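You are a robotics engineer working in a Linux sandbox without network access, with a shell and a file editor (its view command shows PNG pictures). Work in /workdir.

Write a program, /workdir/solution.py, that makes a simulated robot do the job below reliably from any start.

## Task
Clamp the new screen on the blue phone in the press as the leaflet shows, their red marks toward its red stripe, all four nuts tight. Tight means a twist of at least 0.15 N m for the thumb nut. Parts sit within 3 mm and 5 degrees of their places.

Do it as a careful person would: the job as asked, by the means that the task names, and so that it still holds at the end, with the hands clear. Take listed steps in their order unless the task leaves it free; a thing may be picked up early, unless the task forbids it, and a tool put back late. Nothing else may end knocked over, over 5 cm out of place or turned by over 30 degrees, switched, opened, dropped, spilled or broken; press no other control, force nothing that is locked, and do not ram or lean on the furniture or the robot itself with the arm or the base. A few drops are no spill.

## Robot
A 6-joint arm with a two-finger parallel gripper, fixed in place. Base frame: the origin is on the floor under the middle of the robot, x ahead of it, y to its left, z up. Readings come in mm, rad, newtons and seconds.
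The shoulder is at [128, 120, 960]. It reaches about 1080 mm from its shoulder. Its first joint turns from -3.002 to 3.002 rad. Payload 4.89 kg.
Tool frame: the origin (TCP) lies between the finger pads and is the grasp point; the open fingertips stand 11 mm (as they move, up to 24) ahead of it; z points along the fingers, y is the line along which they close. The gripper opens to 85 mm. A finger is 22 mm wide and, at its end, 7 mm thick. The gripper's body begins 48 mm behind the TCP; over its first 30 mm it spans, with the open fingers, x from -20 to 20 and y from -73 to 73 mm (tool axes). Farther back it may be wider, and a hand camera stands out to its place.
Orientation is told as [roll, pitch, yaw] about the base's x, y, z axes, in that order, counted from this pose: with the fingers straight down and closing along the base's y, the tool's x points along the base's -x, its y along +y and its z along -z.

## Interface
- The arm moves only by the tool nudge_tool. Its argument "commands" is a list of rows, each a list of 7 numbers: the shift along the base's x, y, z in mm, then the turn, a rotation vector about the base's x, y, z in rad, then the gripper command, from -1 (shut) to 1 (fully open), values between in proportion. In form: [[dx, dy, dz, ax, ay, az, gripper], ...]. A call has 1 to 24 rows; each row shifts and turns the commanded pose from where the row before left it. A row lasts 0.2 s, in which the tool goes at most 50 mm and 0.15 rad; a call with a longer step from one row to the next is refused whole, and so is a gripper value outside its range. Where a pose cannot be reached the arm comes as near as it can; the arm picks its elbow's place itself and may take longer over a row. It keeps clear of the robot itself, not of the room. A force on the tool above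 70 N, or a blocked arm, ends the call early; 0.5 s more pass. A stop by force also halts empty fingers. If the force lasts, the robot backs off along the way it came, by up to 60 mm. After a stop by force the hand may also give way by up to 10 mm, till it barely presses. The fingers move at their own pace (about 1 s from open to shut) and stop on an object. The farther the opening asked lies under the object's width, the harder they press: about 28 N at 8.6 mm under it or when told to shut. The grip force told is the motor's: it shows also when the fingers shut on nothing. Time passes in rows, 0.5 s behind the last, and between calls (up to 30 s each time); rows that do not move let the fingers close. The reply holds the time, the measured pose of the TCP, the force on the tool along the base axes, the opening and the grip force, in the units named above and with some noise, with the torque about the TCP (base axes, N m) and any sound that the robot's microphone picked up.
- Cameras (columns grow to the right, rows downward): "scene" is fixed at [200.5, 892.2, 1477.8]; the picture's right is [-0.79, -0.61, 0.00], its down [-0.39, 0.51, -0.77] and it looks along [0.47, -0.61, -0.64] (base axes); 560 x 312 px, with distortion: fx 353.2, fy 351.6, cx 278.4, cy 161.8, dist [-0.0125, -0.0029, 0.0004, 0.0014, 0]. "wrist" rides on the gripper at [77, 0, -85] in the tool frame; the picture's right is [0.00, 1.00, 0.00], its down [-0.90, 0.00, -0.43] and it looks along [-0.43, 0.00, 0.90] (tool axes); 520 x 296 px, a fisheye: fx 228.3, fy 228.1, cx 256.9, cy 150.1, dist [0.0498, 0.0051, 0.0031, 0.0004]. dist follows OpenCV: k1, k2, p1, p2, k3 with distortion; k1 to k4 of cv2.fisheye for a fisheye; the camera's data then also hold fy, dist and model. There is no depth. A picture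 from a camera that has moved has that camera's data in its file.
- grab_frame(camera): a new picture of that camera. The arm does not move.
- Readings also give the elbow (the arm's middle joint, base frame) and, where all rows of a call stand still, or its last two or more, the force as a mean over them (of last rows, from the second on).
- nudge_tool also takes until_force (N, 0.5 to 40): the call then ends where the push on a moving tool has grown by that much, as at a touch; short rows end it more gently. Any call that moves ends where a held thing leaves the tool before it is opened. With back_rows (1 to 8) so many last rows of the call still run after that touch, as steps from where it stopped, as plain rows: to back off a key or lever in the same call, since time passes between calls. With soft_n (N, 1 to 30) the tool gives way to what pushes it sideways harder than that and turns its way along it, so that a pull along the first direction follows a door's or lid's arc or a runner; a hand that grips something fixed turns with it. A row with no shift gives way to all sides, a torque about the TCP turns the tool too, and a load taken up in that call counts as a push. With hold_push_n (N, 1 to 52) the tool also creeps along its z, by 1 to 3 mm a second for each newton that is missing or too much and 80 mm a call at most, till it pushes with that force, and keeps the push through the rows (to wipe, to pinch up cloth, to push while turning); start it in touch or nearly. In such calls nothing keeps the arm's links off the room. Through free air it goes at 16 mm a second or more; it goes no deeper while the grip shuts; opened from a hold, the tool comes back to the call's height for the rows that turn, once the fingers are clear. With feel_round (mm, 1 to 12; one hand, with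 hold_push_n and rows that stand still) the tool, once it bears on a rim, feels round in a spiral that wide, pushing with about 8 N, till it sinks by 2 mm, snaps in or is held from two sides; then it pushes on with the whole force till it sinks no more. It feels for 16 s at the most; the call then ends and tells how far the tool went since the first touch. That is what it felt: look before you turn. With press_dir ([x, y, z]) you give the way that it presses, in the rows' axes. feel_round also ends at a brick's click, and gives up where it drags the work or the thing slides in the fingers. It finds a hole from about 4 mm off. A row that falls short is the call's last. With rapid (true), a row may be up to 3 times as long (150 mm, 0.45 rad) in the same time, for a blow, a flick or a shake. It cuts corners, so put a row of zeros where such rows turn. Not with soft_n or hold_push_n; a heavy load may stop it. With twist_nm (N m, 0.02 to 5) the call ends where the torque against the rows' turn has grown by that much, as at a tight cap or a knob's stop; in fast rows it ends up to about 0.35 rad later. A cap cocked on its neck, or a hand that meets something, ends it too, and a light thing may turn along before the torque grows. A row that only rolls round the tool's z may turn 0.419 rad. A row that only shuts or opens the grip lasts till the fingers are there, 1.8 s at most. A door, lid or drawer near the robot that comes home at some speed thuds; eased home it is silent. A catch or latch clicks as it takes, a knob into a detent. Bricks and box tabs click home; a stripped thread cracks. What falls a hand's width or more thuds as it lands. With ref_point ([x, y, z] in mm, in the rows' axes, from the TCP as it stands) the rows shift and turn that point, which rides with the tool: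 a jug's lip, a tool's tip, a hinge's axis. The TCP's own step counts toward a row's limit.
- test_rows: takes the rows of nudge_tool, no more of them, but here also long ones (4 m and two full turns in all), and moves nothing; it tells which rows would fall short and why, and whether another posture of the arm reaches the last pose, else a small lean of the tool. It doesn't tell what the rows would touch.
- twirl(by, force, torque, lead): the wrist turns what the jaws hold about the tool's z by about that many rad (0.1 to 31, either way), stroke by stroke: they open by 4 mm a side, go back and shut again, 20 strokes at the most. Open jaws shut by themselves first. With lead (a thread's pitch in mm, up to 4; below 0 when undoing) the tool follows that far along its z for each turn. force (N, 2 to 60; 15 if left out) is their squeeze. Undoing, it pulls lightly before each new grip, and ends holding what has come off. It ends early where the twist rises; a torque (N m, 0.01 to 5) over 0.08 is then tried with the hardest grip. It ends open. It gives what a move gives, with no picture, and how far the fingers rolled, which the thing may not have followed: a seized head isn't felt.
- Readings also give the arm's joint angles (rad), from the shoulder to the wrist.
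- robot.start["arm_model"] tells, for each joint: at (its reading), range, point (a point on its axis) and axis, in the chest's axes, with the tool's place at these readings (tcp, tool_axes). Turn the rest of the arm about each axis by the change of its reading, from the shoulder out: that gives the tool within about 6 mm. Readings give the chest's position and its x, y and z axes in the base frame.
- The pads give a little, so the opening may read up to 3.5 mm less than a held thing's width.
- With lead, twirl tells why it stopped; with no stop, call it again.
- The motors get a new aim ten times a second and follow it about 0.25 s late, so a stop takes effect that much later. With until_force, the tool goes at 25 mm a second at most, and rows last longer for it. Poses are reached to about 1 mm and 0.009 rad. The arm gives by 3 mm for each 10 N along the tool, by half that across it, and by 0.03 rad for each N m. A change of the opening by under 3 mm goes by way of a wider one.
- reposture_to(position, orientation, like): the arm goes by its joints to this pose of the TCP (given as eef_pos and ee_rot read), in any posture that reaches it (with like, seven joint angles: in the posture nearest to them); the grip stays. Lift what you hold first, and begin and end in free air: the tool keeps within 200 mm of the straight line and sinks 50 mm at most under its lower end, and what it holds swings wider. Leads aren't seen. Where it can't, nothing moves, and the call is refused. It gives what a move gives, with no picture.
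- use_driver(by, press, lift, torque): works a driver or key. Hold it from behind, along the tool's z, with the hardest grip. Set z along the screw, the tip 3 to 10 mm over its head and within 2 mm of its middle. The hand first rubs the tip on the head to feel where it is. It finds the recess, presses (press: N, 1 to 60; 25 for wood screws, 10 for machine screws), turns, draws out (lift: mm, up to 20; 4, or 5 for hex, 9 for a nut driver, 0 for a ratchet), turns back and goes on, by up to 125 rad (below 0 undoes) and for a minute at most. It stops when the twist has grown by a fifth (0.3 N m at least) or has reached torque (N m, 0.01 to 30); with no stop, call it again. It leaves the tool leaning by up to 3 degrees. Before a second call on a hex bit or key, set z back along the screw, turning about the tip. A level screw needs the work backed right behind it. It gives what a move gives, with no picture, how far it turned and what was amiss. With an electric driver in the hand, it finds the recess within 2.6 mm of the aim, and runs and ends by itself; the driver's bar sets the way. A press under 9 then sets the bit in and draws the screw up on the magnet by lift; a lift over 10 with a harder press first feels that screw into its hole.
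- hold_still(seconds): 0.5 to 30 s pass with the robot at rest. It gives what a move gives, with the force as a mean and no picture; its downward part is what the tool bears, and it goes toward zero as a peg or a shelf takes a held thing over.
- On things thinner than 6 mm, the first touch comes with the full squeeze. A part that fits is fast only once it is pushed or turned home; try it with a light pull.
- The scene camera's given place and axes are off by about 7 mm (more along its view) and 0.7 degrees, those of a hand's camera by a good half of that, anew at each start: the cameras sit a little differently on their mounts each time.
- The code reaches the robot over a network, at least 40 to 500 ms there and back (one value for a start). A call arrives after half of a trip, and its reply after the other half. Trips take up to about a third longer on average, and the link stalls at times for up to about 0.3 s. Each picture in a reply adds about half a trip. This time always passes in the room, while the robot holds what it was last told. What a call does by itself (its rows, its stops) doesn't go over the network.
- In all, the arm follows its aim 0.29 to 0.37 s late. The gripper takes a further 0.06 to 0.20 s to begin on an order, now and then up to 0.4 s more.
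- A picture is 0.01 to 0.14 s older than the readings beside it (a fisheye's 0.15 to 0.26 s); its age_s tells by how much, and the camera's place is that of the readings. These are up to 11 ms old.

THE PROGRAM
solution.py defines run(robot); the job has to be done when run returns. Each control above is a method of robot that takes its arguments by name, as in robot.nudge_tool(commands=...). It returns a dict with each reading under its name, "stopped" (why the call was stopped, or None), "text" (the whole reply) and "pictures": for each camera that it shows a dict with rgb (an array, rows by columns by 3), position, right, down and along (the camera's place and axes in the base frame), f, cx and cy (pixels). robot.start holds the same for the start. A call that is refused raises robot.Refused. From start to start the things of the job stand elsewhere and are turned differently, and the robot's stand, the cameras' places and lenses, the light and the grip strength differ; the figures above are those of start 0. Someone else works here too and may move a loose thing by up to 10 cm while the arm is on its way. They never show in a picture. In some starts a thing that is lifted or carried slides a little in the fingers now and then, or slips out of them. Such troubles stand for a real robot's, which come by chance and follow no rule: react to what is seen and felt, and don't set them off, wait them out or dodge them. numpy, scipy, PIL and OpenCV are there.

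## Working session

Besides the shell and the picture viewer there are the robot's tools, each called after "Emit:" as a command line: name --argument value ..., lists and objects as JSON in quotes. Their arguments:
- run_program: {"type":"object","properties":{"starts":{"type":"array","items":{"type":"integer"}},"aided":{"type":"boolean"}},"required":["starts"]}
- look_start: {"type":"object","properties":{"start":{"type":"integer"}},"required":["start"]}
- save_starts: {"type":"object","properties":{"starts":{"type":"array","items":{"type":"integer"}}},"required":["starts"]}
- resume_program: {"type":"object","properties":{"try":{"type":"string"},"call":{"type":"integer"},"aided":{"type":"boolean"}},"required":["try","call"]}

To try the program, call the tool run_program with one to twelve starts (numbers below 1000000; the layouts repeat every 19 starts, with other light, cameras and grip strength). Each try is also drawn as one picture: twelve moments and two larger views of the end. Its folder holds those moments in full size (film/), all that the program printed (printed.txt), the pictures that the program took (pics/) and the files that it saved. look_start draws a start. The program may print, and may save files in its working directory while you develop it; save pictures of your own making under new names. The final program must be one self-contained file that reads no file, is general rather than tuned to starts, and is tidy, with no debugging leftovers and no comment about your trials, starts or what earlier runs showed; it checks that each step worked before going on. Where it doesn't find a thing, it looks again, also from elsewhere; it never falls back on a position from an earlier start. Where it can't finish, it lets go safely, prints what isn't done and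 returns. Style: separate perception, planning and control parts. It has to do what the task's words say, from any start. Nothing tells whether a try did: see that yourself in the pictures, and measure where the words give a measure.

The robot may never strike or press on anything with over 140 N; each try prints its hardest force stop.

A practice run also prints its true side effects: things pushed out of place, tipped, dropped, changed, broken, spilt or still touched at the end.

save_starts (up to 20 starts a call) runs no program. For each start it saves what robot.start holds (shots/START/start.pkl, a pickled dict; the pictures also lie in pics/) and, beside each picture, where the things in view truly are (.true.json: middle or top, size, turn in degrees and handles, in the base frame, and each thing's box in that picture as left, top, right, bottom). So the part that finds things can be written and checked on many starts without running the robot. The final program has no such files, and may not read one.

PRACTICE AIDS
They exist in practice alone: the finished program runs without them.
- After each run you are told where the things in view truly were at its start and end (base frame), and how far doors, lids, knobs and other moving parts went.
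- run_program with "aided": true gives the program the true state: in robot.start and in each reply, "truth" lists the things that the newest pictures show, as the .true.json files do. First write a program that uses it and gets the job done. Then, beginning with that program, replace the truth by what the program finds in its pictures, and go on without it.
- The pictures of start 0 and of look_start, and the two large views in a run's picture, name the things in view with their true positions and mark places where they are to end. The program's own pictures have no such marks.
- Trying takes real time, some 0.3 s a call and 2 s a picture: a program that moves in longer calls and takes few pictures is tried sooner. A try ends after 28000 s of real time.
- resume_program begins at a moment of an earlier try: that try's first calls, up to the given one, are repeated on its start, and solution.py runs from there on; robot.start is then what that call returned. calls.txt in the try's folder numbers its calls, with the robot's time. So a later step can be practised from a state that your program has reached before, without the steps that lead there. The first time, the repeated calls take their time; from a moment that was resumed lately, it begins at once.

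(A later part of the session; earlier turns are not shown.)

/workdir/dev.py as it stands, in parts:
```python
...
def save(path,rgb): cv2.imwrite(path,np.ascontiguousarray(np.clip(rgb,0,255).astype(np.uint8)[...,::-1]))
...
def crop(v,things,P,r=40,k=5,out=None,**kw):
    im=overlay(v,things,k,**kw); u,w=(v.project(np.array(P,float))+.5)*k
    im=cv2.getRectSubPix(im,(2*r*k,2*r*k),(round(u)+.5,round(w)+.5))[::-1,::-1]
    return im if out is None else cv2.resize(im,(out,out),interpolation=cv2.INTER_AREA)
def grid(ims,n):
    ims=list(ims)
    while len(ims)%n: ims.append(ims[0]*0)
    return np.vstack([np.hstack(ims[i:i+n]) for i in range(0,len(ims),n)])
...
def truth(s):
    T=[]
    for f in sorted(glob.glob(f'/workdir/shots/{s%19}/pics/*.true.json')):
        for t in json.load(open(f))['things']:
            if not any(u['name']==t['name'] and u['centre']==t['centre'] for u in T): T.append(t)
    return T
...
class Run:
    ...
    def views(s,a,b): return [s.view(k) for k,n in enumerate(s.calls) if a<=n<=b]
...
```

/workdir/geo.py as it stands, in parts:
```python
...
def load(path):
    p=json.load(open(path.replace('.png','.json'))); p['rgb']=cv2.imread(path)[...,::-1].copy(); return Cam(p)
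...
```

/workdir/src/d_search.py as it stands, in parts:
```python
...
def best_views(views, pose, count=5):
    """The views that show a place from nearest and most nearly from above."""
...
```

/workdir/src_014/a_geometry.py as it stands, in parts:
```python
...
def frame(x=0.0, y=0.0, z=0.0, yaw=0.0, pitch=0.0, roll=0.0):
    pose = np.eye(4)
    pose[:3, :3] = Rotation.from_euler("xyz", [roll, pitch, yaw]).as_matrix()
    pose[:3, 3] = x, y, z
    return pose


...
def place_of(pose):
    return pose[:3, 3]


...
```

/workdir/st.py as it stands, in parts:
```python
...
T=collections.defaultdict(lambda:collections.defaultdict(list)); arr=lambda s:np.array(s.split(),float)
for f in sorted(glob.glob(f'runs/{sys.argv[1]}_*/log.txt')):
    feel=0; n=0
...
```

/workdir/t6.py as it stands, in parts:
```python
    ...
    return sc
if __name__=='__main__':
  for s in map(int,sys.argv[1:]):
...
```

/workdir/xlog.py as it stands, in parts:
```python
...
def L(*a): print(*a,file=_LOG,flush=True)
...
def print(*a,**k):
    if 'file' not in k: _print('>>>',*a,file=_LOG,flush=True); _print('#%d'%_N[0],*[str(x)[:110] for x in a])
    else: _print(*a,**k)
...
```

Emit:
run_program --starts '[53,54,55,56,57,58,59,60]' --aided true

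```text
start 53: the program ran to its end; ended at 4510 s after 2552 calls; force stops 0; side effects: none; picture: runs/015_start53/film.png
truly, at the start (base frame, mm): blue phone middle [554.0, 557.0, 756.0], turned -92.0 degrees; new screen middle [557.0, 649.0, 753.0], turned -92.0 degrees; yellow rubber pad middle [708.0, 553.0, 754.0], turned -92.0 degrees; pressure plate middle [711.0, 645.0, 756.0], turned -92.0 degrees; clamp bar middle [738.0, 231.0, 744.0], turned -94.0 degrees; clamp bar middle [782.0, 235.0, 744.0], turned -91.0 degrees; corner stop middle [520.0, 247.0, 749.0], turned -118.0 degrees; nylon washer middle [677.0, 286.0, 754.0], turned -93.0 degrees; corner stop middle [614.0, 308.0, 749.0], turned 17.0 degrees; nylon washer middle [675.0, 240.0, 754.0], turned -93.0 degrees; corner stop middle [843.0, 142.0, 749.0], turned 162.0 degrees; nylon washer middle [672.0, 195.0, 754.0], turned -93.0 degrees; corner stop middle [519.0, 362.0, 749.0], turned 163.0 degrees; nylon washer middle [670.0, 149.0, 754.0], turned -93.0 degrees; thumb nut middle [767.0, 114.0, 748.0], turned 64.0 degrees; thumb nut middle [553.0, 184.0, 748.0], turned -32.0 degrees
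truly, at the end (base frame, mm): blue phone middle [668.0, 405.0, 756.0], turned -91.0 degrees; new screen middle [647.0, 488.0, 749.0], turned -91.0 degrees; yellow rubber pad middle [692.0, 490.0, 753.0], turned -91.0 degrees; pressure plate middle [682.0, 509.0, 755.0], turned -90.0 degrees; clamp bar middle [638.0, 406.0, 765.0], turned 90.0 degrees; clamp bar middle [699.0, 405.0, 765.0], turned 90.0 degrees; corner stop middle [735.0, 436.0, 761.0], turned -179.0 degrees; nylon washer middle [657.0, 404.0, 762.0], turned -21.0 degrees; corner stop middle [602.0, 436.0, 761.0], turned 2.0 degrees; nylon washer middle [678.0, 366.0, 754.0], turned -122.0 degrees; corner stop middle [735.0, 374.0, 761.0], turned 91.0 degrees; nylon washer middle [698.0, 453.0, 772.0], turned -100.0 degrees; corner stop middle [602.0, 374.0, 761.0], turned 89.0 degrees; nylon washer middle [638.0, 357.0, 770.0], turned 128.0 degrees; thumb nut middle [767.0, 114.0, 748.0], turned 64.0 degrees; thumb nut middle [554.0, 185.0, 748.0], turned -33.0 degrees
 the corner stop isn't where it was
#552 GIVEUP a corner stop couldn't be mounted
#602 Looking again: the blue phone isn't in the fingers
#686 Looking again: the new screen isn't in the fingers
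#722 Looking again: no new screen can be taken
#758 Looking again: no new screen can be taken
#794 Looking again: no new screen can be taken
#830 Looking again: no new screen can be taken
#866 Looking again: no new screen can be taken
#866 GIVEUP a new screen couldn't be mounted
#915 Looking again: the rubber pad isn't in the fingers
#967 Looking again: the rubber pad isn't in the fingers
#1015 Looking again: the rubber pad isn't in the fingers
#1068 Looking again: the rubber pad isn't in the fingers
#1116 Looking again: the rubber pad isn't in the fingers
#1166 Looking again: the rubber pad isn't in the fingers
#1166 GIVEUP a rubber pad couldn't be mounted
#1220 Looking again: the pressure plate isn't in the fingers
#1265 Looking again: the pressure plate isn't in the fingers
#1312 Looking again: the pressure plate isn't in the fingers
#1364 Looking again: the pressure plate isn't in the fingers
#1416 Looking again: the pressure plate isn't in the fingers
#1465 Looking again: the pressure plate isn't in the fingers
#1465 GIVEUP a pressure plate couldn't be mounted
#1520 Looking again: the clamp bar isn't in the fingers
#1587 Looking again: the clamp bar doesn't show in its seat
#1641 Looking again: the clamp bar isn't in the fingers
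#1708 Looking again: the clamp bar doesn't show in its seat
#1744 Looking again: no clamp bar can be taken
#1780 Looking again: no clamp bar can be taken
#1816 Looking again: no clamp bar can be taken
#1852 Looking again: no clamp bar can be taken
#1852 GIVEUP a clamp bar couldn't be mounted
#1901 Looking again: the washer isn't in the fingers
#1952 Looking again: the washer isn't in the fingers
#2003 Looking again: the washer isn't in the fingers
#2053 Looking again: the washer isn't in the fingers
#2114 Looking again: the washer doesn't show in its seat
#2178 Looking again: the washer doesn't show in its seat
#2214 Looking again: no washer can be taken
#2250 Looking again: no washer can be taken
#2286 Looking again: no washer can be taken
#2322 Looking again: no washer can be taken
#2358 Looking again: no washer can be taken
#2394 Looking again: no washer can be taken
#2394 GIVEUP a washer couldn't be mounted
#2447 Looking again: the thumb nut isn't in the fingers
#2499 Looking again: the thumb nut isn't in the fingers
#2536 time cap

start 54: the program ran to its end; ended at 3929 s after 2276 calls; force stops 0; side effects: none; picture: runs/015_start54/film.png
truly, at the start (base frame, mm): blue phone middle [675.0, 491.0, 756.0], turned -90.0 degrees; new screen middle [676.0, 583.0, 753.0], turned -90.0 degrees; yellow rubber pad middle [829.0, 491.0, 754.0], turned -90.0 degrees; pressure plate middle [830.0, 583.0, 756.0], turned -90.0 degrees; clamp bar middle [828.0, 191.0, 744.0], turned -85.0 degrees; clamp bar middle [878.0, 243.0, 744.0], turned -96.0 degrees; corner stop middle [694.0, 76.0, 749.0], turned 26.0 degrees; nylon washer middle [772.0, 249.0, 754.0], turned -88.0 degrees; corner stop middle [715.0, 227.0, 749.0], turned 88.0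 degrees; nylon washer middle [774.0, 203.0, 754.0], turned -88.0 degrees; corner stop middle [668.0, 125.0, 749.0], turned -76.0 degrees; nylon washer middle [776.0, 157.0, 754.0], turned -88.0 degrees; corner stop middle [642.0, 61.0, 749.0], turned 83.0 degrees; nylon washer middle [778.0, 111.0, 754.0], turned -88.0 degrees; thumb nut middle [594.0, 65.0, 748.0], turned -31.0 degrees; thumb nut middle [613.0, 169.0, 748.0], turned 5.0 degrees
truly, at the end (base frame, mm): blue phone middle [768.0, 355.0, 756.0], turned -91.0 degrees; new screen middle [698.0, 537.0, 750.0], turned -88.0 degrees; yellow rubber pad middle [809.0, 434.0, 752.0], turned -92.0 degrees; pressure plate middle [758.0, 355.0, 764.0], turned -105.0 degrees; clamp bar middle [738.0, 354.0, 772.0], turned -90.0 degrees; clamp bar middle [799.0, 354.0, 772.0], turned 90.0 degrees; corner stop middle [799.0, 269.0, 750.0], turned -76.0 degrees; nylon washer middle [738.0, 403.0, 783.0], turned -134.0 degrees; corner stop middle [701.0, 325.0, 761.0], turned 0.0 degrees; nylon washer middle [697.0, 67.0, 748.0], turned 162.0 degrees; corner stop middle [835.0, 385.0, 761.0], turned -177.0 degrees; nylon washer middle [744.0, 329.0, 779.0], turned -93.0 degrees; thumb nut middle [738.0, 403.0, 799.0], turned -61.0 degrees; thumb nut middle [798.0, 403.0, 799.0], turned -30.0 degrees; thumb nut middle [738.0, 307.0, 799.0], turned 35.0 degrees; press parts mat middle [753.0, 543.0, 746.0], turned -88.0 degrees

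#339 Looking again: no corner stop can be taken
#375 Looking again: no corner stop can be taken
#411 Looking again: no corner stop can be taken
#447 Looking again: no corner stop can be taken
#483 Looking again: no corner stop can be taken
#483 GIVEUP a corner stop couldn't be mounted
#557 Looking again: the new screen isn't in the fingers
#609 Looking again: the new screen isn't in the fingers
#650 Looking again: stopped in row 4: the force on the tool changed by as much as was asked; the commanded pose now
#702 Looking again: the new screen isn't in the fingers
#754 Looking again: the new screen isn't in the fingers
#795 Looking again: stopped in row 4: the force on the tool changed by as much as was asked; the commanded pose now
#795 GIVEUP a new screen couldn't be mounted
#844 Looking again: the rubber pad isn't in the fingers
#889 Looking again: the rubber pad isn't in the fingers
#936 Looking again: the rubber pad isn't in the fingers
#989 Looking again: the rubber pad isn't in the fingers
#1042 Looking again: the rubber pad isn't in the fingers
#1089 Looking again: the rubber pad isn't in the fingers
#1089 GIVEUP a rubber pad couldn't be mounted
#1144 Looking again: the pressure plate isn't in the fingers
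#1194 Looking again: the pressure plate isn't in the fingers
#1230 Looking again: no pressure plate can be taken
#1266 Looking again: no pressure plate can be taken
#1302 Looking again: no pressure plate can be taken
#1338 Looking again: no pressure plate can be taken
#1338 GIVEUP a pressure plate couldn't be mounted
#1417 Looking again: the clamp bar isn't in the fingers
#1466 Looking again: the clamp bar isn't in the fingers
#1563 Looking again: the washer doesn't show in its seat
#1613 Looking again: the washer isn't in the fingers
#1662 Looking again: the washer isn't in the fingers
#1722 Looking again: no washer can be taken
#1758 Looking again: no washer can be taken
#1794 Looking again: no washer can be taken
#1830 Looking again: no washer can be taken
#1866 Looking again: no washer can be taken
#1902 Looking again: no washer can be taken
#1938 Looking again: no washer can be taken
#1974 Looking again: no washer can be taken
#1974 GIVEUP a washer couldn't be mounted
#2048 Looking again: the thumb nut isn't in the fingers
#2126 Looking again: the thumb nut isn't in the fingers
#2175 Looking again: the thumb nut isn't in the fingers
#2260 Not done: tightening a thumb nut, tightening a thumb nut, tightening a thumb nut, tightening a thumb nut

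start 55: the program ran to its end; ended at 4502 s after 2154 calls; force stops 0; side effects: none; picture: runs/015_start55/film.png
truly, at the start (base frame, mm): blue phone middle [659.0, 400.0, 756.0], turned -88.0 degrees; new screen middle [656.0, 492.0, 753.0], turned -88.0 degrees; yellow rubber pad middle [813.0, 405.0, 754.0], turned -88.0 degrees; pressure plate middle [810.0, 497.0, 756.0], turned -88.0 degrees; clamp bar middle [830.0, 69.0, 744.0], turned -85.0 degrees; clamp bar middle [875.0, 85.0, 744.0], turned -90.0 degrees; corner stop middle [652.0, 193.0, 749.0], turned -154.0 degrees; nylon washer middle [756.0, 168.0, 754.0], turned -86.0 degrees; corner stop middle [621.0, 310.0, 749.0], turned -146.0 degrees; nylon washer middle [760.0, 122.0, 754.0], turned -86.0 degrees; corner stop middle [977.0, -9.0, 749.0], turned -17.0 degrees; nylon washer middle [763.0, 76.0, 754.0], turned -86.0 degrees; corner stop middle [654.0, 143.0, 749.0], turned -178.0 degrees; nylon washer middle [766.0, 30.0, 754.0], turned -86.0 degrees; thumb nut middle [704.0, 171.0, 748.0], turned -55.0 degrees; thumb nut middle [664.0, 86.0, 748.0], turned 124.0 degrees
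truly, at the end (base frame, mm): blue phone middle [771.0, 252.0, 756.0], turned -93.0 degrees; new screen middle [775.0, 257.0, 761.0], turned -93.0 degrees; yellow rubber pad middle [769.0, 256.0, 765.0], turned -90.0 degrees; pressure plate middle [777.0, 337.0, 752.0], turned -88.0 degrees; clamp bar middle [739.0, 256.0, 772.0], turned 90.0 degrees; clamp bar middle [797.0, 255.0, 772.0], turned 90.0 degrees; corner stop middle [652.0, 193.0, 749.0], turned -154.0 degrees; nylon washer middle [758.0, 133.0, 754.0], turned -85.0 degrees; corner stop middle [701.0, 224.0, 762.0], turned 91.0 degrees; nylon washer middle [737.0, 207.0, 793.0], turned -72.0 degrees; corner stop middle [977.0, -9.0, 749.0], turned -17.0 degrees; nylon washer middle [763.0, 61.0, 746.0], turned -77.0 degrees; corner stop middle [672.0, 160.0, 753.0], turned -57.0 degrees; nylon washer middle [766.0, 25.0, 746.0], turned -85.0 degrees; thumb nut middle [704.0, 171.0, 748.0], turned -55.0 degrees; thumb nut middle [672.0, 99.0, 748.0], turned 129.0 degrees
sked; the commanded pose now
#383 Looking again: stopped in row 4: the force on the tool changed by as much as was asked; the commanded pose now
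#424 Looking again: stopped in row 4: the force on the tool changed by as much as was asked; the commanded pose now
#465 Looking again: stopped in row 4: the force on the tool changed by as much as was asked; the commanded pose now
#506 Looking again: stopped in row 4: the force on the tool changed by as much as was asked; the commanded pose now
#547 Looking again: stopped in row 4: the force on the tool changed by as much as was asked; the commanded pose now
#547 GIVEUP a corner stop couldn't be mounted
#598 Looking again: the blue phone isn't in the fingers
#646 Looking again: the blue phone isn't in the fingers
#740 Looking again: the rubber pad isn't in the fingers
#790 Looking again: the rubber pad isn't in the fingers
#851 Looking again: the rubber pad doesn't show in its seat
#929 Looking again: the pressure plate isn't in the fingers
#968 Looking again: the pressure plate isn't where it was
#1004 Looking again: no pressure plate can be taken
#1040 Looking again: no pressure plate can be taken
#1076 Looking again: no pressure plate can be taken
#1112 Looking again: no pressure plate can be taken
#1112 GIVEUP a pressure plate couldn't be mounted
#1167 Looking again: the clamp bar isn't in the fingers
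#1214 Looking again: the clamp bar isn't in the fingers
#1263 Looking again: the clamp bar isn't in the fingers
#1323 Looking again: the clamp bar isn't in the fingers
#1372 Looking again: the clamp bar isn't in the fingers
#1438 Looking again: the clamp bar doesn't show in its seat
#1497 Looking again: no clamp bar can be taken
#1497 GIVEUP a clamp bar couldn't be mounted
#1546 Looking again: the washer isn't in the fingers
#1607 Looking again: the washer doesn't show in its seat
#1653 Looking again: the washer isn't in the fingers
#1702 Looking again: the washer isn't in the fingers
#1748 Looking again: the washer isn't in the fingers
#1794 Looking again: the washer isn't in the fingers
#1841 Looking again: the washer isn't in the fingers
#1888 Looking again: the washer isn't in the fingers
#1933 Looking again: the washer isn't in the fingers
#1979 Looking again: the washer isn't in the fingers
#2024 Looking again: the washer isn't in the fingers
#2076 Looking again: the washer isn't in the fingers
#2076 GIVEUP a washer couldn't be mounted
#2123 Looking again: the thumb nut isn't in the fingers
#2139 time cap

start 56: the program ran to its end; ended at 4285 s after 2882 calls; force stops 0; side effects: none; picture: runs/015_start56/film.png
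truly, at the start (base frame, mm): blue phone middle [711.0, 485.0, 756.0], turned -93.0 degrees; new screen middle [715.0, 577.0, 753.0], turned -93.0 degrees; yellow rubber pad middle [865.0, 478.0, 754.0], turned -93.0 degrees; pressure plate middle [869.0, 570.0, 756.0], turned -93.0 degrees; clamp bar middle [895.0, 207.0, 744.0], turned -91.0 degrees; clamp bar middle [932.0, 185.0, 744.0], turned -91.0 degrees; corner stop middle [689.0, 152.0, 749.0], turned -148.0 degrees; nylon washer middle [810.0, 245.0, 754.0], turned -84.0 degrees; corner stop middle [956.0, 84.0, 749.0], turned -160.0 degrees; nylon washer middle [814.0, 199.0, 754.0], turned -84.0 degrees; corner stop middle [669.0, 378.0, 749.0], turned 100.0 degrees; nylon washer middle [819.0, 153.0, 754.0], turned -84.0 degrees; corner stop middle [648.0, 204.0, 749.0], turned 66.0 degrees; nylon washer middle [823.0, 108.0, 754.0], turned -84.0 degrees; thumb nut middle [688.0, 328.0, 748.0], turned -4.0 degrees; thumb nut middle [669.0, 78.0, 748.0], turned -150.0 degrees
truly, at the end (base frame, mm): blue phone middle [756.0, 437.0, 753.0], turned -93.0 degrees; yellow rubber pad middle [818.0, 355.0, 757.0], turned -90.0 degrees; pressure plate middle [818.0, 355.0, 763.0], turned -90.0 degrees; clamp bar middle [788.0, 354.0, 772.0], turned 90.0 degrees; clamp bar middle [849.0, 355.0, 772.0], turned 90.0 degrees; corner stop middle [752.0, 386.0, 761.0], turned -88.0 degrees; nylon washer middle [805.0, 258.0, 752.0], turned -118.0 degrees; corner stop middle [885.0, 324.0, 761.0], turned 90.0 degrees; nylon washer middle [833.0, 273.0, 742.0], turned -67.0 degrees; corner stop middle [885.0, 386.0, 761.0], turned -180.0 degrees; nylon washer middle [811.0, 242.0, 752.0], turned -87.0 degrees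; corner stop middle [751.0, 325.0, 761.0], turned 3.0 degrees; nylon washer middle [820.0, 136.0, 746.0], turned 96.0 degrees; thumb nut middle [788.0, 307.0, 799.0], turned -49.0 degrees; thumb nut middle [848.0, 403.0, 799.0], turned 173.0 degrees; thumb nut middle [788.0, 403.0, 784.0], turned -84.0 degrees
d
#1118 Looking again: the pressure plate isn't in the fingers
#1170 Looking again: the pressure plate isn't in the fingers
#1217 Looking again: the pressure plate isn't in the fingers
#1264 Looking again: the pressure plate isn't in the fingers
#1311 Looking again: the pressure plate isn't in the fingers
#1370 Looking again: the pressure plate isn't in the fingers
#1370 GIVEUP a pressure plate couldn't be mounted
#1420 Looking again: the clamp bar isn't in the fingers
#1465 Looking again: the clamp bar isn't in the fingers
#1514 Looking again: the clamp bar isn't in the fingers
#1560 Looking again: the clamp bar isn't in the fingers
#1605 Looking again: the clamp bar isn't in the fingers
#1662 Looking again: the clamp bar doesn't show in its seat
#1726 Looking again: no clamp bar can be taken
#1726 GIVEUP a clamp bar couldn't be mounted
#1775 Looking again: the washer isn't in the fingers
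#1824 Looking again: the washer isn't in the fingers
#1874 Looking again: the washer isn't in the fingers
#1922 Looking again: the washer isn't in the fingers
#1974 Looking again: the washer isn't in the fingers
#2015 Looking again: stopped in row 4: the force on the tool changed by as much as was asked; the commanded pose now
#2067 Looking again: the washer isn't in the fingers
#2119 Looking again: the washer isn't in the fingers
#2160 Looking again: stopped in row 4: the force on the tool changed by as much as was asked; the commanded pose now
#2201 Looking again: stopped in row 4: the force on the tool changed by as much as was asked; the commanded pose now
#2242 Looking again: stopped in row 4: the force on the tool changed by as much as was asked; the commanded pose now
#2294 Looking again: the washer isn't in the fingers
#2294 GIVEUP a washer couldn't be mounted
#2345 Looking again: the thumb nut isn't in the fingers
#2410 Looking again: the thumb nut isn't where it was
#2459 Looking again: the thumb nut isn't in the fingers
#2507 Looking again: the thumb nut isn't in the fingers
#2582 Looking again: the thumb nut isn't in the fingers
#2621 Looking again: the thumb nut isn't where it was
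#2682 Looking again: the thumb nut doesn't show in its seat
#2731 Looking again: the thumb nut isn't in the fingers
#2780 Looking again: the thumb nut isn't in the fingers
#2826 Looking again: the thumb nut isn't in the fingers
#2826 GIVEUP a thumb nut couldn't be mounted
#2865 Not done: tightening a thumb nut, tightening a thumb nut, tightening a thumb nut, tightening a thumb nut

start 57: the program ran to its end; ended at 3843 s after 2296 calls; force stops 0; side effects: none; picture: runs/015_start57/film.png
truly, at the start (base frame, mm): blue phone middle [630.0, 542.0, 756.0], turned -91.0 degrees; new screen middle [633.0, 634.0, 753.0], turned -91.0 degrees; yellow rubber pad middle [784.0, 538.0, 754.0], turned -91.0 degrees; pressure plate middle [786.0, 630.0, 756.0], turned -91.0 degrees; clamp bar middle [784.0, 217.0, 744.0], turned -97.0 degrees; clamp bar middle [831.0, 245.0, 744.0], turned -93.0 degrees; corner stop middle [571.0, 460.0, 749.0], turned 6.0 degrees; nylon washer middle [723.0, 296.0, 754.0], turned -90.0 degrees; corner stop middle [878.0, 147.0, 749.0], turned 0.0 degrees; nylon washer middle [723.0, 250.0, 754.0], turned -90.0 degrees; corner stop middle [660.0, 221.0, 749.0], turned 105.0 degrees; nylon washer middle [723.0, 204.0, 754.0], turned -90.0 degrees; corner stop middle [600.0, 141.0, 749.0], turned -10.0 degrees; nylon washer middle [723.0, 158.0, 754.0], turned -90.0 degrees; thumb nut middle [603.0, 282.0, 748.0], turned -27.0 degrees; thumb nut middle [595.0, 375.0, 748.0], turned -81.0 degrees
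truly, at the end (base frame, mm): 
ngers
#169 Looking again: the corner stop isn't in the fingers
#222 Looking again: stopped in row 1: the held thing left the tool; the commanded pose is now the measured one
#224 Looking again: the corner stop isn't in the fingers
#357 Looking again: the blue phone isn't in the fingers
#404 Looking again: the blue phone isn't in the fingers
#479 Looking again: the new screen isn't in the fingers
#529 Looking again: the new screen isn't in the fingers
#567 Looking again: no new screen can be taken
#603 Looking again: no new screen can be taken
#639 Looking again: no new screen can be taken
#675 Looking again: no new screen can be taken
#675 GIVEUP a new screen couldn't be mounted
#724 Looking again: the rubber pad isn't in the fingers
#760 Looking again: no rubber pad can be taken
#796 Looking again: no rubber pad can be taken
#832 Looking again: no rubber pad can be taken
#868 Looking again: no rubber pad can be taken
#904 Looking again: no rubber pad can be taken
#904 GIVEUP a rubber pad couldn't be mounted
#953 Looking again: the pressure plate isn't in the fingers
#1025 Looking again: the clamp bar isn't in the fingers
#1072 Looking again: the clamp bar isn't in the fingers
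#1207 Looking again: the clamp bar isn't where it was
#1322 Looking again: the washer isn't in the fingers
#1386 Looking again: the washer doesn't show in its seat
#1435 Looking again: the washer isn't in the fingers
#1496 Looking again: the washer doesn't show in its seat
#1541 Looking again: the washer isn't in the fingers
#1587 Looking again: the washer isn't in the fingers
#1653 Looking again: the washer doesn't show in its seat
#1689 Looking again: no washer can be taken
#1725 Looking again: no washer can be taken
#1761 Looking again: no washer can be taken
#1797 Looking again: no washer can be taken
#1833 Looking again: no washer can be taken
#1833 GIVEUP a washer couldn't be mounted
#1908 Looking again: the thumb nut isn't in the fingers
#1956 Looking again: the thumb nut isn't in the fingers
#2027 Looking again: the thumb nut isn't in the fingers
#2075 Looking again: the thumb nut isn't in the fingers
#2141 Looking again: stopped in row 4: the force on the tool changed by as much as was asked; the commanded pose now
#2202 Looking again: the thumb nut isn't where it was
#2241 Looking again: the thumb nut isn't where it was
#2241 GIVEUP a thumb nut couldn't be mounted
#2279 Not done: tightening a thumb nut, tightening a thumb nut, tightening a thumb nut, tightening a thumb nut

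start 58: the program ran to its end; ended at 3188 s after 1881 calls; force stops 0; side effects: none; picture: runs/015_start58/film.png
truly, at the start (base frame, mm): blue phone middle [684.0, 487.0, 756.0], turned -89.0 degrees; new screen middle [683.0, 579.0, 753.0], turned -89.0 degrees; yellow rubber pad middle [838.0, 488.0, 754.0], turned -89.0 degrees; pressure plate middle [837.0, 580.0, 756.0], turned -89.0 degrees; clamp bar middle [883.0, 94.0, 744.0], turned 1.0 degrees; clamp bar middle [882.0, 185.0, 744.0], turned -91.0 degrees; corner stop middle [604.0, 317.0, 749.0], turned -123.0 degrees; nylon washer middle [764.0, 248.0, 754.0], turned -90.0 degrees; corner stop middle [684.0, 225.0, 749.0], turned 152.0 degrees; nylon washer middle [764.0, 202.0, 754.0], turned -90.0 degrees; corner stop middle [821.0, 143.0, 749.0], turned 3.0 degrees; nylon washer middle [765.0, 156.0, 754.0], turned -90.0 degrees; corner stop middle [681.0, 174.0, 749.0], turned 122.0 degrees; nylon washer middle [765.0, 110.0, 754.0], turned -90.0 degrees; thumb nut middle [697.0, 275.0, 748.0], turned -109.0 degrees; thumb nut middle [621.0, 393.0, 748.0], turned -141.0 degrees
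truly, at the end (base frame, mm): blue phone middle [767.0, 354.0, 756.0], turned -90.0 degrees; yellow rubber pad middle [768.0, 354.0, 765.0], turned -89.0 degrees; pressure plate middle [768.0, 355.0, 771.0], turned -90.0 degrees; clamp bar middle [738.0, 354.0, 780.0], turned -90.0 degrees; clamp bar middle [798.0, 355.0, 780.0], turned 90.0 degrees; corner stop middle [701.0, 386.0, 761.0], turned -90.0 degrees; nylon washer middle [787.0, 415.0, 760.0], turned -101.0 degrees; corner stop middle [835.0, 324.0, 761.0], turned 89.0 degrees; corner stop middle [729.0, 250.0, 753.0], turned -92.0 degrees; corner stop middle [835.0, 386.0, 761.0], turned -180.0 degrees; thumb nut middle [798.0, 307.0, 799.0], turned -26.0 degrees; thumb nut middle [798.0, 403.0, 796.0], turned 4.0 degrees; thumb nut middle [738.0, 307.0, 799.0], turned -116.0 degrees; thumb nut middle [738.0, 403.0, 799.0], turned 125.0 degrees; press parts mat middle [760.0, 534.0, 746.0], turned -89.0 degrees; washer mat middle [762.0, 179.0, 746.0], turned -90.0 degrees
#73 Looking again: the corner stop isn't in the fingers
#122 Looking again: the corner stop isn't in the fingers
#172 Looking again: the corner stop isn't in the fingers
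#230 Looking again: stopped in row 1: the held thing left the tool; the commanded pose is now the measured one
#232 Looking again: the corner stop isn't in the fingers
#322 Looking again: no corner stop can be taken
#367 Looking again: the corner stop isn't in the fingers
#403 Looking again: no corner stop can be taken
#439 Looking again: no corner stop can be taken
#475 Looking again: no corner stop can be taken
#475 GIVEUP a corner stop couldn't be mounted
#532 Looking again: the blue phone isn't in the fingers
#586 Looking again: the new screen isn't in the fingers
#632 Looking again: the new screen isn't in the fingers
#684 Looking again: the new screen isn't in the fingers
#750 Looking again: the new screen doesn't show in its seat
#903 Looking again: the clamp bar isn't in the fingers
#953 Looking again: the clamp bar isn't in the fingers
#1030 Looking again: the washer isn't in the fingers
#1079 Looking again: the washer isn't in the fingers
#1126 Looking again: the washer isn't in the fingers
#1172 Looking again: the washer isn't in the fingers
#1242 Looking again: the washer isn't in the fingers
#1289 Looking again: the washer isn't in the fingers
#1388 Looking again: no washer can be taken
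#1424 Looking again: no washer can be taken
#1424 GIVEUP a washer couldn't be mounted
#1474 Looking again: the thumb nut isn't in the fingers
#1547 Looking again: the thumb nut isn't in the fingers
#1643 Looking again: the thumb nut isn't in the fingers
#1708 Looking again: stopped in row 4: the force on the tool changed by as much as was asked; the commanded pose now
#1795 Looking again: stopped in row 4: the force on the tool changed by as much as was asked; the commanded pose now
#1864 Not done: tightening a thumb nut, tightening a thumb nut, tightening a thumb nut, tightening a thumb nut

start 59: the program ran to its end; ended at 4421 s after 2356 calls; force stops 0; side effects: none; picture: runs/015_start59/film.png
truly, at the start (base frame, mm): blue phone middle [674.0, 482.0, 756.0], turned -85.0 degrees; new screen middle [666.0, 574.0, 753.0], turned -85.0 degrees; yellow rubber pad middle [828.0, 497.0, 754.0], turned -85.0 degrees; pressure plate middle [819.0, 588.0, 756.0], turned -85.0 degrees; clamp bar middle [841.0, 172.0, 744.0], turned -88.0 degrees; clamp bar middle [885.0, 179.0, 744.0], turned -88.0 degrees; corner stop middle [631.0, 204.0, 749.0], turned 60.0 degrees; nylon washer middle [772.0, 235.0, 754.0], turned -90.0 degrees; corner stop middle [635.0, 383.0, 749.0], turned -174.0 degrees; nylon washer middle [772.0, 189.0, 754.0], turned -90.0 degrees; corner stop middle [655.0, 99.0, 749.0], turned -138.0 degrees; corner stop middle [945.0, 90.0, 749.0], turned 21.0 degrees; thumb nut middle [619.0, 281.0, 748.0], turned 73.0 degrees; thumb nut middle [689.0, 275.0, 748.0], turned -109.0 degrees; thumb nut middle [603.0, 101.0, 748.0], turned 152.0 degrees; thumb nut middle [838.0, 274.0, 748.0], turned -137.0 degrees
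truly, at the end (base frame, mm): blue phone middle [768.0, 355.0, 756.0], turned -90.0 degrees; yellow rubber pad middle [793.0, 435.0, 752.0], turned -92.0 degrees; pressure plate middle [767.0, 355.0, 766.0], turned -90.0 degrees; clamp bar middle [799.0, 355.0, 775.0], turned -90.0 degrees; clamp bar middle [765.0, 309.0, 768.0], turned -93.0 degrees; corner stop middle [834.0, 324.0, 761.0], turned 92.0 degrees; nylon washer middle [760.0, 251.0, 749.0], turned -65.0 degrees; corner stop middle [835.0, 386.0, 761.0], turned 180.0 degrees; nylon washer middle [745.0, 316.0, 754.0], turned -8.0 degrees; corner stop middle [701.0, 386.0, 761.0], turned -91.0 degrees; nylon washer middle [772.0, 142.0, 754.0], turned -90.0 degrees; corner stop middle [701.0, 325.0, 761.0], turned 0.0 degrees; nylon washer middle [772.0, 96.0, 754.0], turned -90.0 degrees; thumb nut middle [798.0, 307.0, 799.0], turned 3.0 degrees; thumb nut middle [738.0, 307.0, 799.0], turned 124.0 degrees; thumb nut middle [798.0, 403.0, 799.0], turned 114.0 degrees
: the rubber pad isn't in the fingers
#943 GIVEUP a rubber pad couldn't be mounted
#993 Looking again: the pressure plate isn't in the fingers
#1087 Looking again: the clamp bar isn't in the fingers
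#1123 Looking again: no clamp bar can be taken
#1159 Looking again: no clamp bar can be taken
#1195 Looking again: no clamp bar can be taken
#1231 Looking again: no clamp bar can be taken
#1267 Looking again: no clamp bar can be taken
#1303 Looking again: no clamp bar can be taken
#1303 GIVEUP a clamp bar couldn't be mounted
#1352 Looking again: the washer isn't in the fingers
#1401 Looking again: the washer isn't in the fingers
#1442 Looking again: stopped in row 4: the force on the tool changed by as much as was asked; the commanded pose now
#1483 Looking again: stopped in row 4: the force on the tool changed by as much as was asked; the commanded pose now
#1524 Looking again: stopped in row 4: the force on the tool changed by as much as was asked; the commanded pose now
#1565 Looking again: stopped in row 4: the force on the tool changed by as much as was asked; the commanded pose now
#1606 Looking again: stopped in row 4: the force on the tool changed by as much as was asked; the commanded pose now
#1647 Looking again: stopped in row 4: the force on the tool changed by as much as was asked; the commanded pose now
#1688 Looking again: stopped in row 4: the force on the tool changed by as much as was asked; the commanded pose now
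#1729 Looking again: stopped in row 4: the force on the tool changed by as much as was asked; the commanded pose now
#1770 Looking again: stopped in row 4: the force on the tool changed by as much as was asked; the commanded pose now
#1811 Looking again: stopped in row 4: the force on the tool changed by as much as was asked; the commanded pose now
#1811 GIVEUP a washer couldn't be mounted
#1883 Looking again: the thumb nut isn't in the fingers
#1932 Looking again: the thumb nut isn't in the fingers
#1981 Looking again: the thumb nut isn't in the fingers
#2030 Looking again: the thumb nut isn't in the fingers
#2069 Looking again: the thumb nut isn't where it was
#2109 Looking again: the thumb nut isn't where it was
#2160 Looking again: the thumb nut isn't in the fingers
#2254 Looking again: the thumb nut isn't in the fingers
#2302 Looking again: the thumb nut isn't in the fingers
#2302 GIVEUP a thumb nut couldn't be mounted
#2340 Not done: tightening a thumb nut, tightening a thumb nut, tightening a thumb nut, tightening a thumb nut

start 60: the program ran to its end; ended at 3194 s after 2105 calls; force stops 0; side effects: none; picture: runs/015_start60/film.png
truly, at the start (base frame, mm): blue phone middle [616.0, 503.0, 756.0], turned -92.0 degrees; new screen middle [619.0, 595.0, 753.0], turned -92.0 degrees; yellow rubber pad middle [770.0, 498.0, 754.0], turned -92.0 degrees; pressure plate middle [773.0, 590.0, 756.0], turned -92.0 degrees; clamp bar middle [772.0, 166.0, 744.0], turned -86.0 degrees; clamp bar middle [832.0, 202.0, 744.0], turned -88.0 degrees; corner stop middle [565.0, 351.0, 749.0], turned 162.0 degrees; nylon washer middle [723.0, 246.0, 754.0], turned -90.0 degrees; corner stop middle [608.0, 161.0, 749.0], turned -43.0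 degrees; nylon washer middle [723.0, 200.0, 754.0], turned -90.0 degrees; corner stop middle [568.0, 267.0, 749.0], turned -106.0 degrees; nylon washer middle [723.0, 154.0, 754.0], turned -90.0 degrees; corner stop middle [560.0, 88.0, 749.0], turned 80.0 degrees; nylon washer middle [723.0, 108.0, 754.0], turned -90.0 degrees; thumb nut middle [641.0, 88.0, 748.0], turned -102.0 degrees; thumb nut middle [641.0, 218.0, 748.0], turned -127.0 degrees
truly, at the end (base frame, mm): blue phone middle [719.0, 355.0, 756.0], turned -90.0 degrees; new screen middle [678.0, 453.0, 744.0], turned -92.0 degrees; yellow rubber pad middle [719.0, 355.0, 762.0], turned -90.0 degrees; pressure plate middle [718.0, 354.0, 769.0], turned -90.0 degrees; clamp bar middle [688.0, 355.0, 777.0], turned -90.0 degrees; clamp bar middle [748.0, 355.0, 777.0], turned -90.0 degrees; corner stop middle [785.0, 324.0, 761.0], turned 90.0 degrees; nylon washer middle [713.0, 276.0, 742.0], turned -54.0 degrees; corner stop middle [651.0, 386.0, 761.0], turned -90.0 degrees; nylon washer middle [748.0, 403.0, 784.0], turned -110.0 degrees; corner stop middle [652.0, 324.0, 761.0], turned -2.0 degrees; nylon washer middle [688.0, 403.0, 784.0], turned -90.0 degrees; corner stop middle [785.0, 386.0, 761.0], turned -179.0 degrees; nylon washer middle [722.0, 124.0, 746.0], turned -86.0 degrees; thumb nut middle [664.0, 192.0, 753.0], turned -169.0 degrees; thumb nut middle [662.0, 358.0, 786.0], turned -90.0 degrees
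p isn't in the fingers
#349 Looking again: the blue phone isn't in the fingers
#396 Looking again: the blue phone isn't in the fingers
#446 Looking again: the blue phone isn't in the fingers
#523 Looking again: the new screen isn't in the fingers
#571 Looking again: the new screen isn't in the fingers
#607 Looking again: no new screen can be taken
#643 Looking again: no new screen can be taken
#679 Looking again: no new screen can be taken
#715 Looking again: no new screen can be taken
#715 GIVEUP a new screen couldn't be mounted
#792 Looking again: the pressure plate isn't in the fingers
#841 Looking again: the pressure plate isn't in the fingers
#919 Looking again: the clamp bar isn't in the fingers
#1015 Looking again: the washer isn't in the fingers
#1103 Looking again: the washer isn't in the fingers
#1160 Looking again: the washer isn't in the fingers
#1208 Looking again: the washer isn't in the fingers
#1249 Looking again: stopped in row 4: the force on the tool changed by as much as was asked; the commanded pose now
#1290 Looking again: stopped in row 4: the force on the tool changed by as much as was asked; the commanded pose now
#1331 Looking again: stopped in row 4: the force on the tool changed by as much as was asked; the commanded pose now
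#1372 Looking again: stopped in row 4: the force on the tool changed by as much as was asked; the commanded pose now
#1413 Looking again: stopped in row 4: the force on the tool changed by as much as was asked; the commanded pose now
#1454 Looking again: stopped in row 4: the force on the tool changed by as much as was asked; the commanded pose now
#1495 Looking again: stopped in row 4: the force on the tool changed by as much as was asked; the commanded pose now
#1495 GIVEUP a washer couldn't be mounted
#1574 Looking again: the thumb nut isn't in the fingers
#1624 Looking again: the thumb nut isn't in the fingers
#1675 Looking again: the thumb nut isn't in the fingers
#1725 Looking again: the thumb nut isn't in the fingers
#1802 Looking again: the thumb nut isn't in the fingers
#1848 Looking again: the thumb nut isn't in the fingers
#1898 Looking again: the thumb nut isn't in the fingers
#1946 Looking again: the thumb nut isn't in the fingers
#1998 Looking again: the thumb nut isn't in the fingers
#2048 Looking again: the thumb nut isn't in the fingers
#2048 GIVEUP a thumb nut couldn't be mounted
#2086 Not done: tightening a thumb nut, tightening a thumb nut, tightening a thumb nut, tightening a thumb nut
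```

```bash
cd /workdir && export OMP_NUM_THREADS=1 OPENBLAS_NUM_THREADS=1 && cat > cat.py <<'E'
from dev import *
TN={'rubber pad':'yellow rubber pad','washer':'nylon washer'}
def drops(run):
    R=Run(run); T=pickle.load(open(f'runs/{run}/truth.pkl','rb')); n=0; ev=[]
    for i,l in enumerate(R.lines):
        if m:=re.match(r'   #(\d+)',l): n=int(m[1])
        if l.startswith(('DROP','STOCK','>>>','INSERT','PLAN','VERIFY')): ev.append((n,i,l))
    out=[]
    for k,(n,i,l) in enumerate(ev):
        if not l.startswith('DROP'): continue
        m=re.match(r'DROP ([a-z ]+?)(, [a-z ]+)? at \[(.*)\]',l); name=m[1]; at=np.array(m[3].split(),float)+place_of(R.press)
        st=next((j for j in range(k,len(ev)) if ev[j][2].startswith('STOCK')),None)
        if st is None: continue
        b=ev[st][0]; tn=TN.get(name,name)
        def seen(lo,hi):
            r=[]
            for c,t in T:
                if lo<=c<=hi:
                    for x in t:
                        if x['name']==tn and not any(np.linalg.norm(np.subtract(x['centre'],y['centre']))<2 for y in r): r.append(x)
            return r
        before=seen(0,n); after=seen(n+2,b)
        new=[x for x in after if not any(np.linalg.norm(np.subtract(x['centre'],y['centre']))<1.5 for y in before)] or after
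        tr=min(new,key=lambda x:np.linalg.norm(np.subtract(x['centre'],at)[:2])) if new else None
        found=None
        for l2 in R.lines[ev[st][1]+1:ev[st][1]+26]:
            if (m:=re.match(r'   ([a-z ,]+) \[(.*?)\] rpy \[(.*?)\] sup ([\d.]+)',l2)) and m[1].startswith(name) and tr:
                p=np.array(m[2].split(),float)
                if np.linalg.norm(p[:2]-tr['centre'][:2])<14: found=(p,np.array(m[3].split(),float),float(m[4]),'SEATED' in l2)
        nxt=[]
        for e in ev[st+1:]:
            if e[2].startswith('DROP'): nxt.append('drop'); break
            if e[2].startswith('>>>'): nxt.append(e[2][19:60].replace(name,'').replace('the ','').replace('stopped in row','row')[:22]); 
            if e[2].startswith('VERIFY') and 'FAILED' not in e[2]: nxt.append('OK')
            if len(nxt)>=2 or 'OK' in nxt: break
        out.append(dict(run=run,n=n,b=b,name=name,at=at,true=tr,found=found,next=nxt,R=R))
    return out
if __name__=='__main__':
    D=[d for r in sorted(glob.glob(f'runs/{sys.argv[1]}_*')) for d in drops(r.split('/')[1])]
    np.set_printoptions(precision=0,suppress=True)
    for name in sys.argv[2:]:
        for i,d in enumerate(x for x in D if x['name']==name):
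            p=place_of(d['R'].press); f=d['found']; t=d['true']
            print(re.sub(r'[.] *',' ',' '.join(map(str,[i,d['run'][-2:],d['n'],'h%.0f'%(d['at'][2]-740),t and np.array(t['centre'])-p*[1,1,0]-[0,0,740],f and (f[1][:2],int(f[2]*100)),*d['next']]))).replace('array',''))
E
python3 cat.py 015 "corner stop" "thumb nut"; python3 -c "
import pickle;print(pickle.load(open('/workdir/runs/015_start53/truth.pkl','rb'))[30][1][1])"
```

```text
0 53 73 h66 [87 81 10 ] (([ -1 , -17 ]), 84)  isn't where it was drop
1 53 162 h57 [45 23 21 ] (([0 , 0 ]), 93) drop
2 53 210 h11 [-59 -98 9 ] (([0 , 0 ]), 96) drop
3 53 259 h62 [-36 -8 22 ] (([ -0 , -16 ]), 98) OK
4 54 72 h32 [-103 -260 9 ] (([0 , 0 ]), 85) drop
5 54 121 h68 [ 31 -86 10 ] None drop
6 54 168 h11 [ -53 -132 9 ] (([0 , 0 ]), 93) drop
7 54 219 h36 [ 66 -31 21 ] (([0 , 0 ]), 0) OK
8 55 70 h11 [-108 -112 9 ] (([0 , 0 ]), 86) drop
9 55 119 h68 [-97 -93 13 ] None drop
10 55 168 h39 [-52 15 21 ] (([0 , 0 ]), 96) drop
11 55 217 h54 [ 52 102 10 ] (([-0 ,  1 ]), 94) OK
12 56 71 h38 [-63 -5 25 ] None drop
13 56 118 h16 [-127 -204 9 ] (([0 , 0 ]), 84) drop
14 56 168 h30 [-107 -122 9 ] (([0 , 0 ]), 86) OK
15 56 245 h23 [  83 -281 9 ] (([0 , 0 ]), 98) OK
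16 57 71 h33 [-93 -91 10 ] (([  2 , -15 ]), 93) drop
17 57 121 h33 [-87 -5 21 ] (([0 , 0 ]), 81) drop
18 57 167 h17 [ -58 -184 9 ] (([0 , 0 ]), 89) drop
19 57 220 h25 [-67 -30 21 ] (([0 , 0 ]), 0) OK
20 58 71 h28 [  31 -177 9 ] (([0 , 0 ]), 88) drop
21 58 120 h58 [ -49 -115 13 ] None drop
22 58 170 h22 [-143 -30 9 ] (([0 , 0 ]), 99) drop
23 58 227 h25 [-67 31 21 ] (([0 , 0 ]), 0) OK
24 59 163 h17 [-112 -254 9 ] (([0 , 0 ]), 93) drop
25 59 212 h18 [-111 -238 9 ] (([0 , 0 ]), 92) drop
26 59 265 h23 [ -93 -167 9 ] (([0 , 0 ]), 89) drop
27 59 314 h18 [ -97 -157 9 ] (([ -0 , -18 ]), 83)  isn't in fingers OK
28 60 72 h34 [-112 -191 9 ] (([0 , 0 ]), 88) drop
29 60 124 h33 [-87 2 21 ] (([0 , 0 ]), 75) drop
30 60 173 h31 [-78 -9 21 ] (([0 , 0 ]), 85) drop
31 60 226 h25 [-67 -31 21 ] (([0 , 0 ]), 0) OK
0 53 2445 h36 [-115 -219 8 ] (([0 , 0 ]), 80) drop
1 53 2497 h68 [-115 -219 8 ] (([0 , 0 ]), 88) 
2 54 2025 h63 [-132 -220 8 ] (([0 , 0 ]), 94) OK
3 54 2046 h29 [-132 -220 8 ] (([0 , 0 ]), 94) OK
4 54 2124 h28 [-155 -186 8 ] (([0 , 0 ]), 94) drop
5 54 2173 h53 [ -81 -136 8 ] (([0 , 0 ]), 96) OK
6 56 2343 h67 [-129 -27 8 ] (([0 , 0 ]), 96) OK
7 56 2457 h29 [-129 -27 8 ] (([0 , 0 ]), 90) drop
8 56 2505 h74 [31 48 59 ] (([ 0 , -1 ]), 89) OK
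9 56 2580 h84 [-29 -48 59 ] (([0 , 0 ]), 0)  isn't where it was  doesn't show in its s
10 57 1906 h68 [-30 49 61 ] (([ 2 , -1 ]), 90) drop
11 57 1954 h68 [-30 49 61 ] None OK
12 57 2025 h63 [ 30 -47 59 ] (([0 , 0 ]), 0) drop
13 57 2073 h7 [ 30 -47 59 ] (([0 , 0 ]), 0) row 4: force on tool c  isn't where it was
14 58 1472 h30 [-72 -80 8 ] (([0 , 0 ]), 91) OK
15 58 1545 h78 [-71 79 10 ] (([0 , 0 ]), 81) drop
16 58 1600 h63 [-84 -86 8 ] (([0 , 0 ]), 88) row 4: force on tool c OK
17 58 1641 h29 [-84 -86 8 ] (([0 , 0 ]), 88) row 4: force on tool c OK
18 59 1930 h58 [-71 -36 38 ] (([11 , -9 ]), 86) drop
19 59 1979 h48 [  62 -108 8 ] (([ 7 , 19 ]), 88) drop
20 59 2028 h62 [-71 -36 38 ] (([12 , -8 ]), 84)  isn't where it was  isn't where it was
21 59 2158 h67 [-71 -36 38 ] (([12 , -8 ]), 84) OK
22 60 1572 h21 [ -76 -131 8 ] (([0 , 0 ]), 86) drop
23 60 1622 h34 [ -71 -120 8 ] (([0 , 0 ]), 90) drop
24 60 1673 h63 [-57 3 46 ] None drop
25 60 1723 h64 [ -55 -163 13 ] None OK
{'name': 'new screen', 'centre': [557.0, 649.0, 753.0], 'size': [58.0, 130.0, 2.0], 'yaw': -92.0, 'tilt': 0, 'foot_top_z': [752.0, 754.0]}
```

```bash
cd /workdir && export OMP_NUM_THREADS=1 OPENBLAS_NUM_THREADS=1 && sed -i "s/-\[0,0,740\],f and/-[0,0,740],t and 't%d'%t['tilt'],f and/" cat.py && python3 cat.py 015 "corner stop" | grep -v " t0 (0 , 0" | grep -v "t0 ((\[0 , 0"; for k in "blue phone" "new screen" "rubber pad" "pressure plate" "clamp bar" washer; do echo $k; python3 cat.py 015 "$k" | sed -e 's/ ,/,/g' -e 's/ \]/]/g' -e 's/\[ /[/g' -e "s/isn't in fingers/GRIP/g" -e 's/no  can be taken/NONE/g' -e 's/row 4: force on tool c/BUMP/g' -e 's/[()]//g'; done
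```

```text
0 53 73 h66 [87 81 10 ] t165 (([ -1 , -17 ]), 84)  isn't where it was drop
3 53 259 h62 [-36 -8 22 ] t165 (([ -0 , -16 ]), 98) OK
5 54 121 h68 [ 31 -86 10 ] t90 None drop
9 55 119 h68 [-97 -93 13 ] t90 None drop
11 55 217 h54 [ 52 102 10 ] t177 (([-0 ,  1 ]), 94) OK
12 56 71 h38 [-63 -5 25 ] t90 None drop
16 57 71 h33 [-93 -91 10 ] t165 (([  2 , -15 ]), 93) drop
21 58 120 h58 [ -49 -115 13 ] t90 None drop
27 59 314 h18 [ -97 -157 9 ] t0 (([ -0 , -18 ]), 83)  isn't in fingers OK
blue phone
0 53 600 h22 [-115 152 16] t0 [0, 0], 100 OK
1 55 596 h36 [-106 142 16] t0 [0, 0], 99 drop
2 55 644 h69 [-18 13 21] t5 [-0,  5], 100 OK
3 56 413 h64 [-61 69 28] t51 None NONE NONE
4 57 351 h40 [0 4 26] t8 [4, 8], 100 drop
5 57 402 h34 [-1 3 26] t8 [3, 8], 100 OK
6 58 528 h40 [0 -0 16] t0 [0, 0], 0 drop
7 59 473 h34 [-1 -0 16] t0 [0, 0], 0 drop
8 60 347 h68 [-46 79 17] t28 [-28,   0], 96  GRIP drop
9 60 444 h74 [-28 11 29] t11 [3, 11], 100 OK
new screen
0 53 684 h71 [-24 81 11] t20 [-18,   0], 96 NONE NONE
1 54 555 h33 [-71 177 10] t9 [-9,  0], 86  GRIP BUMP
2 57 477 h71 [-12 104 16] t166 [-14,   4], 77  GRIP NONE
3 58 584 h69 [-5 -10 21] t0 [-1,  0], 87  GRIP drop
4 58 682 h69 [-7 -6 21] t0 [-0,  1], 84  doesn't show in its s OK
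5 59 529 h67 [-52 110 14] t5 [2, -5], 93 drop
6 59 579 h65 [-50 104 14] t9 [7, -6], 88  GRIP OK
7 60 521 h23 [-100 243 13] t0 [0, 0], 85 drop
8 60 569 h69 [-42 100 11] t20 [20, -0], 95 NONE NONE
rubber pad
0 53 913 h70 [21 81 14] t18 [18,  0], 95  GRIP  GRIP
1 54 842 h72 [40 84 12] t11 [-14,   0], 93  GRIP  GRIP
2 55 738 h57 [4 -3 29] t9 [8, -0], 99 drop
3 55 788 h45 [1 1 29] t4 [0, 4], 98 OK
4 56 887 h57 [1 -1 17] t0 [0, 0], 89 NONE NONE
5 57 722 h69 [17 63 30] t69 None NONE NONE
6 59 697 h69 [24 81 12] t9 [12,  1], 95  GRIP  GRIP
pressure plate
0 53 1218 h68 [13 99 15] t15 [-14,   0], 99  GRIP  GRIP
1 54 1142 h66 [14 110 17] t177 [-2,  0], 99 drop
2 54 1192 h72 [-10 0 24] t0 None NONE NONE
3 55 927 h66 [9 67 28] t63 None  isn't where it was NONE
4 56 1116 h70 [15 118 16] t0 [0, 0], 100  GRIP  GRIP
5 56 1362 h40 [1 0 23] t0 None drop
6 57 951 h31 [64 206 16] t16 [-15,   0], 100 OK
7 59 991 h48 [31 145 16] t0 [0, 0], 100 OK
8 60 790 h33 [39 183 13] t10 [-10,   0], 100 drop
9 60 839 h69 [5 13 33] t8 [-8,  1], 99 OK
clamp bar
0 53 1517 h53 [ 60 -153 4] t0 [0, 0], 97  doesn't show in its s drop
1 53 1638 h38 [ 23 -134 15] t12 [-5, 10], 81  doesn't show in its s NONE
2 54 1414 h30 [111 -105 4] t0 [0, 0], 97 drop
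3 54 1464 h10 [110 -105 4] t0 [0, 0], 97 OK
4 55 1315 h57 [-29 -1 46] t12 [-7, -12], 82 drop
5 55 1370 h76 [-29 -1 47] t12 [-2, -12], 77 OK
6 56 1417 h46 [ 20 -119 8] t3 [2, 3], 84  GRIP  GRIP
7 57 1023 h66 [ 51 -106 11] t7 [2, -7], 93 drop
8 57 1070 h23 [ 51 -106 11] t7 [0, -7], 90  isn't where it was OK
9 58 900 h37 [ 83 -112 4] t0 [0, 0], 91 drop
10 58 951 h30 [ 78 -112 4] t0 [0, 0], 92 OK
11 59 1085 h70 [-1 -46 28] t24 None NONE NONE
12 60 917 h42 [ 41 -160 4] t0 [0, 0], 95 OK
washer
0 53 1899 h71 [ 9 -38 14] t0 [19, -23], 83 drop
1 53 1950 h74 [-12 -0 22] t180 [2, -5], 89 drop
2 53 2001 h28 [  0 -258 14] t0 [0, 0], 95 drop
3 53 2051 h66 [ 3 -77 2] t0 [0, 0], 91  doesn't show in its s  doesn't show in its s
4 54 1611 h69 [-24 -26 39] t0 [5, 3], 97 drop
5 54 1660 h68 [-71 -288 8] t90 None OK
6 55 1544 h34 [ -4 -196 6] t0 [2, -1], 88 OK
7 55 1651 h23 [ -4 -178 14] t0 [0, 0], 92 drop
8 55 1700 h35 [ -6 -159 6] t0 [3, 1], 98  GRIP  GRIP
9 56 1773 h34 [ -9 -145 14] t0 [0, 0], 95 drop
10 56 1822 h61 [16 -82 2] t0 [0, 0], 92 drop
11 56 1872 h65 [-10 -109 12] t54 [51,  4], 95 drop
12 56 1920 h37 [ -0 -215 6] t180 [4, 2], 96  GRIP BUMP
13 57 1320 h54 [-14 -124 6] t153 [ 8, -27], 98 OK
14 57 1433 h51 [-23 -107 2] t180 [0, 0], 94 OK
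15 58 1028 h70 [18 60 20] t90 None drop
16 58 1077 h42 [  5 -169 6] t0 [-0, -2], 90 drop
17 58 1124 h28 [ -5 -145 12] t49 [-45,  -2], 97 drop
18 58 1170 h28 [ -5 -199 14] t0 [0, 0], 95 OK
19 59 1350 h73 [-16 -40 21] t71 None drop
20 59 1399 h57 [ -6 -103 10] t26 [30, -1], 89 BUMP BUMP
21 60 1013 h23 [  4 -201 14] t0 [0, 0], 97 OK
22 60 1098 h63 [-6 -79 2] t0 [0, 0], 89 drop
23 60 1155 h63 [29 48 44] t0 [0, 0], 0 drop
24 60 1206 h31 [  3 -231 6] t0 [7, -3], 98 BUMP BUMP
```

```bash
cd /workdir && export OMP_NUM_THREADS=1 OPENBLAS_NUM_THREADS=1 && cat > cat2.py <<'E'
from cat import *
D=[d for r in sorted(glob.glob(f'runs/{sys.argv[1]}_*')) for d in drops(r.split('/')[1])]
ims=[]; size=int(sys.argv[2])
for a in sys.argv[3:]:
    name,idx=a.split(':'); L=[x for x in D if name in x['name']]
    for i in map(int,idx.split(',')):
        d=L[i]; P=np.array(d['true']['centre']); V=d['R'].views(d['n']+3,d['b']); v=best_views(V,frame(*P))[0]
        r=int(max(KINDS[d['name']].size[0]*.62,36)*228/np.linalg.norm(place_of(v.pose)-P))
        im=np.ascontiguousarray(crop(v,[],P,r,4,size)); im=np.clip(im*(110/im.mean())**.7,0,255).astype(np.uint8); cv2.putText(im,f'{name}{i}',(3,14),0,.5,(255,0,255),1); ims.append(im)
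save('v/a.png',grid(ims,1560//size))
E
python3 cat2.py 015 260 phone:3,8 screen:0,1,2,3,6,8 pad:0,1,4,5,6 plate:0,2,3,4 bar:1,6,11 washer:8,12,20,24
```

```text
(no output)
```

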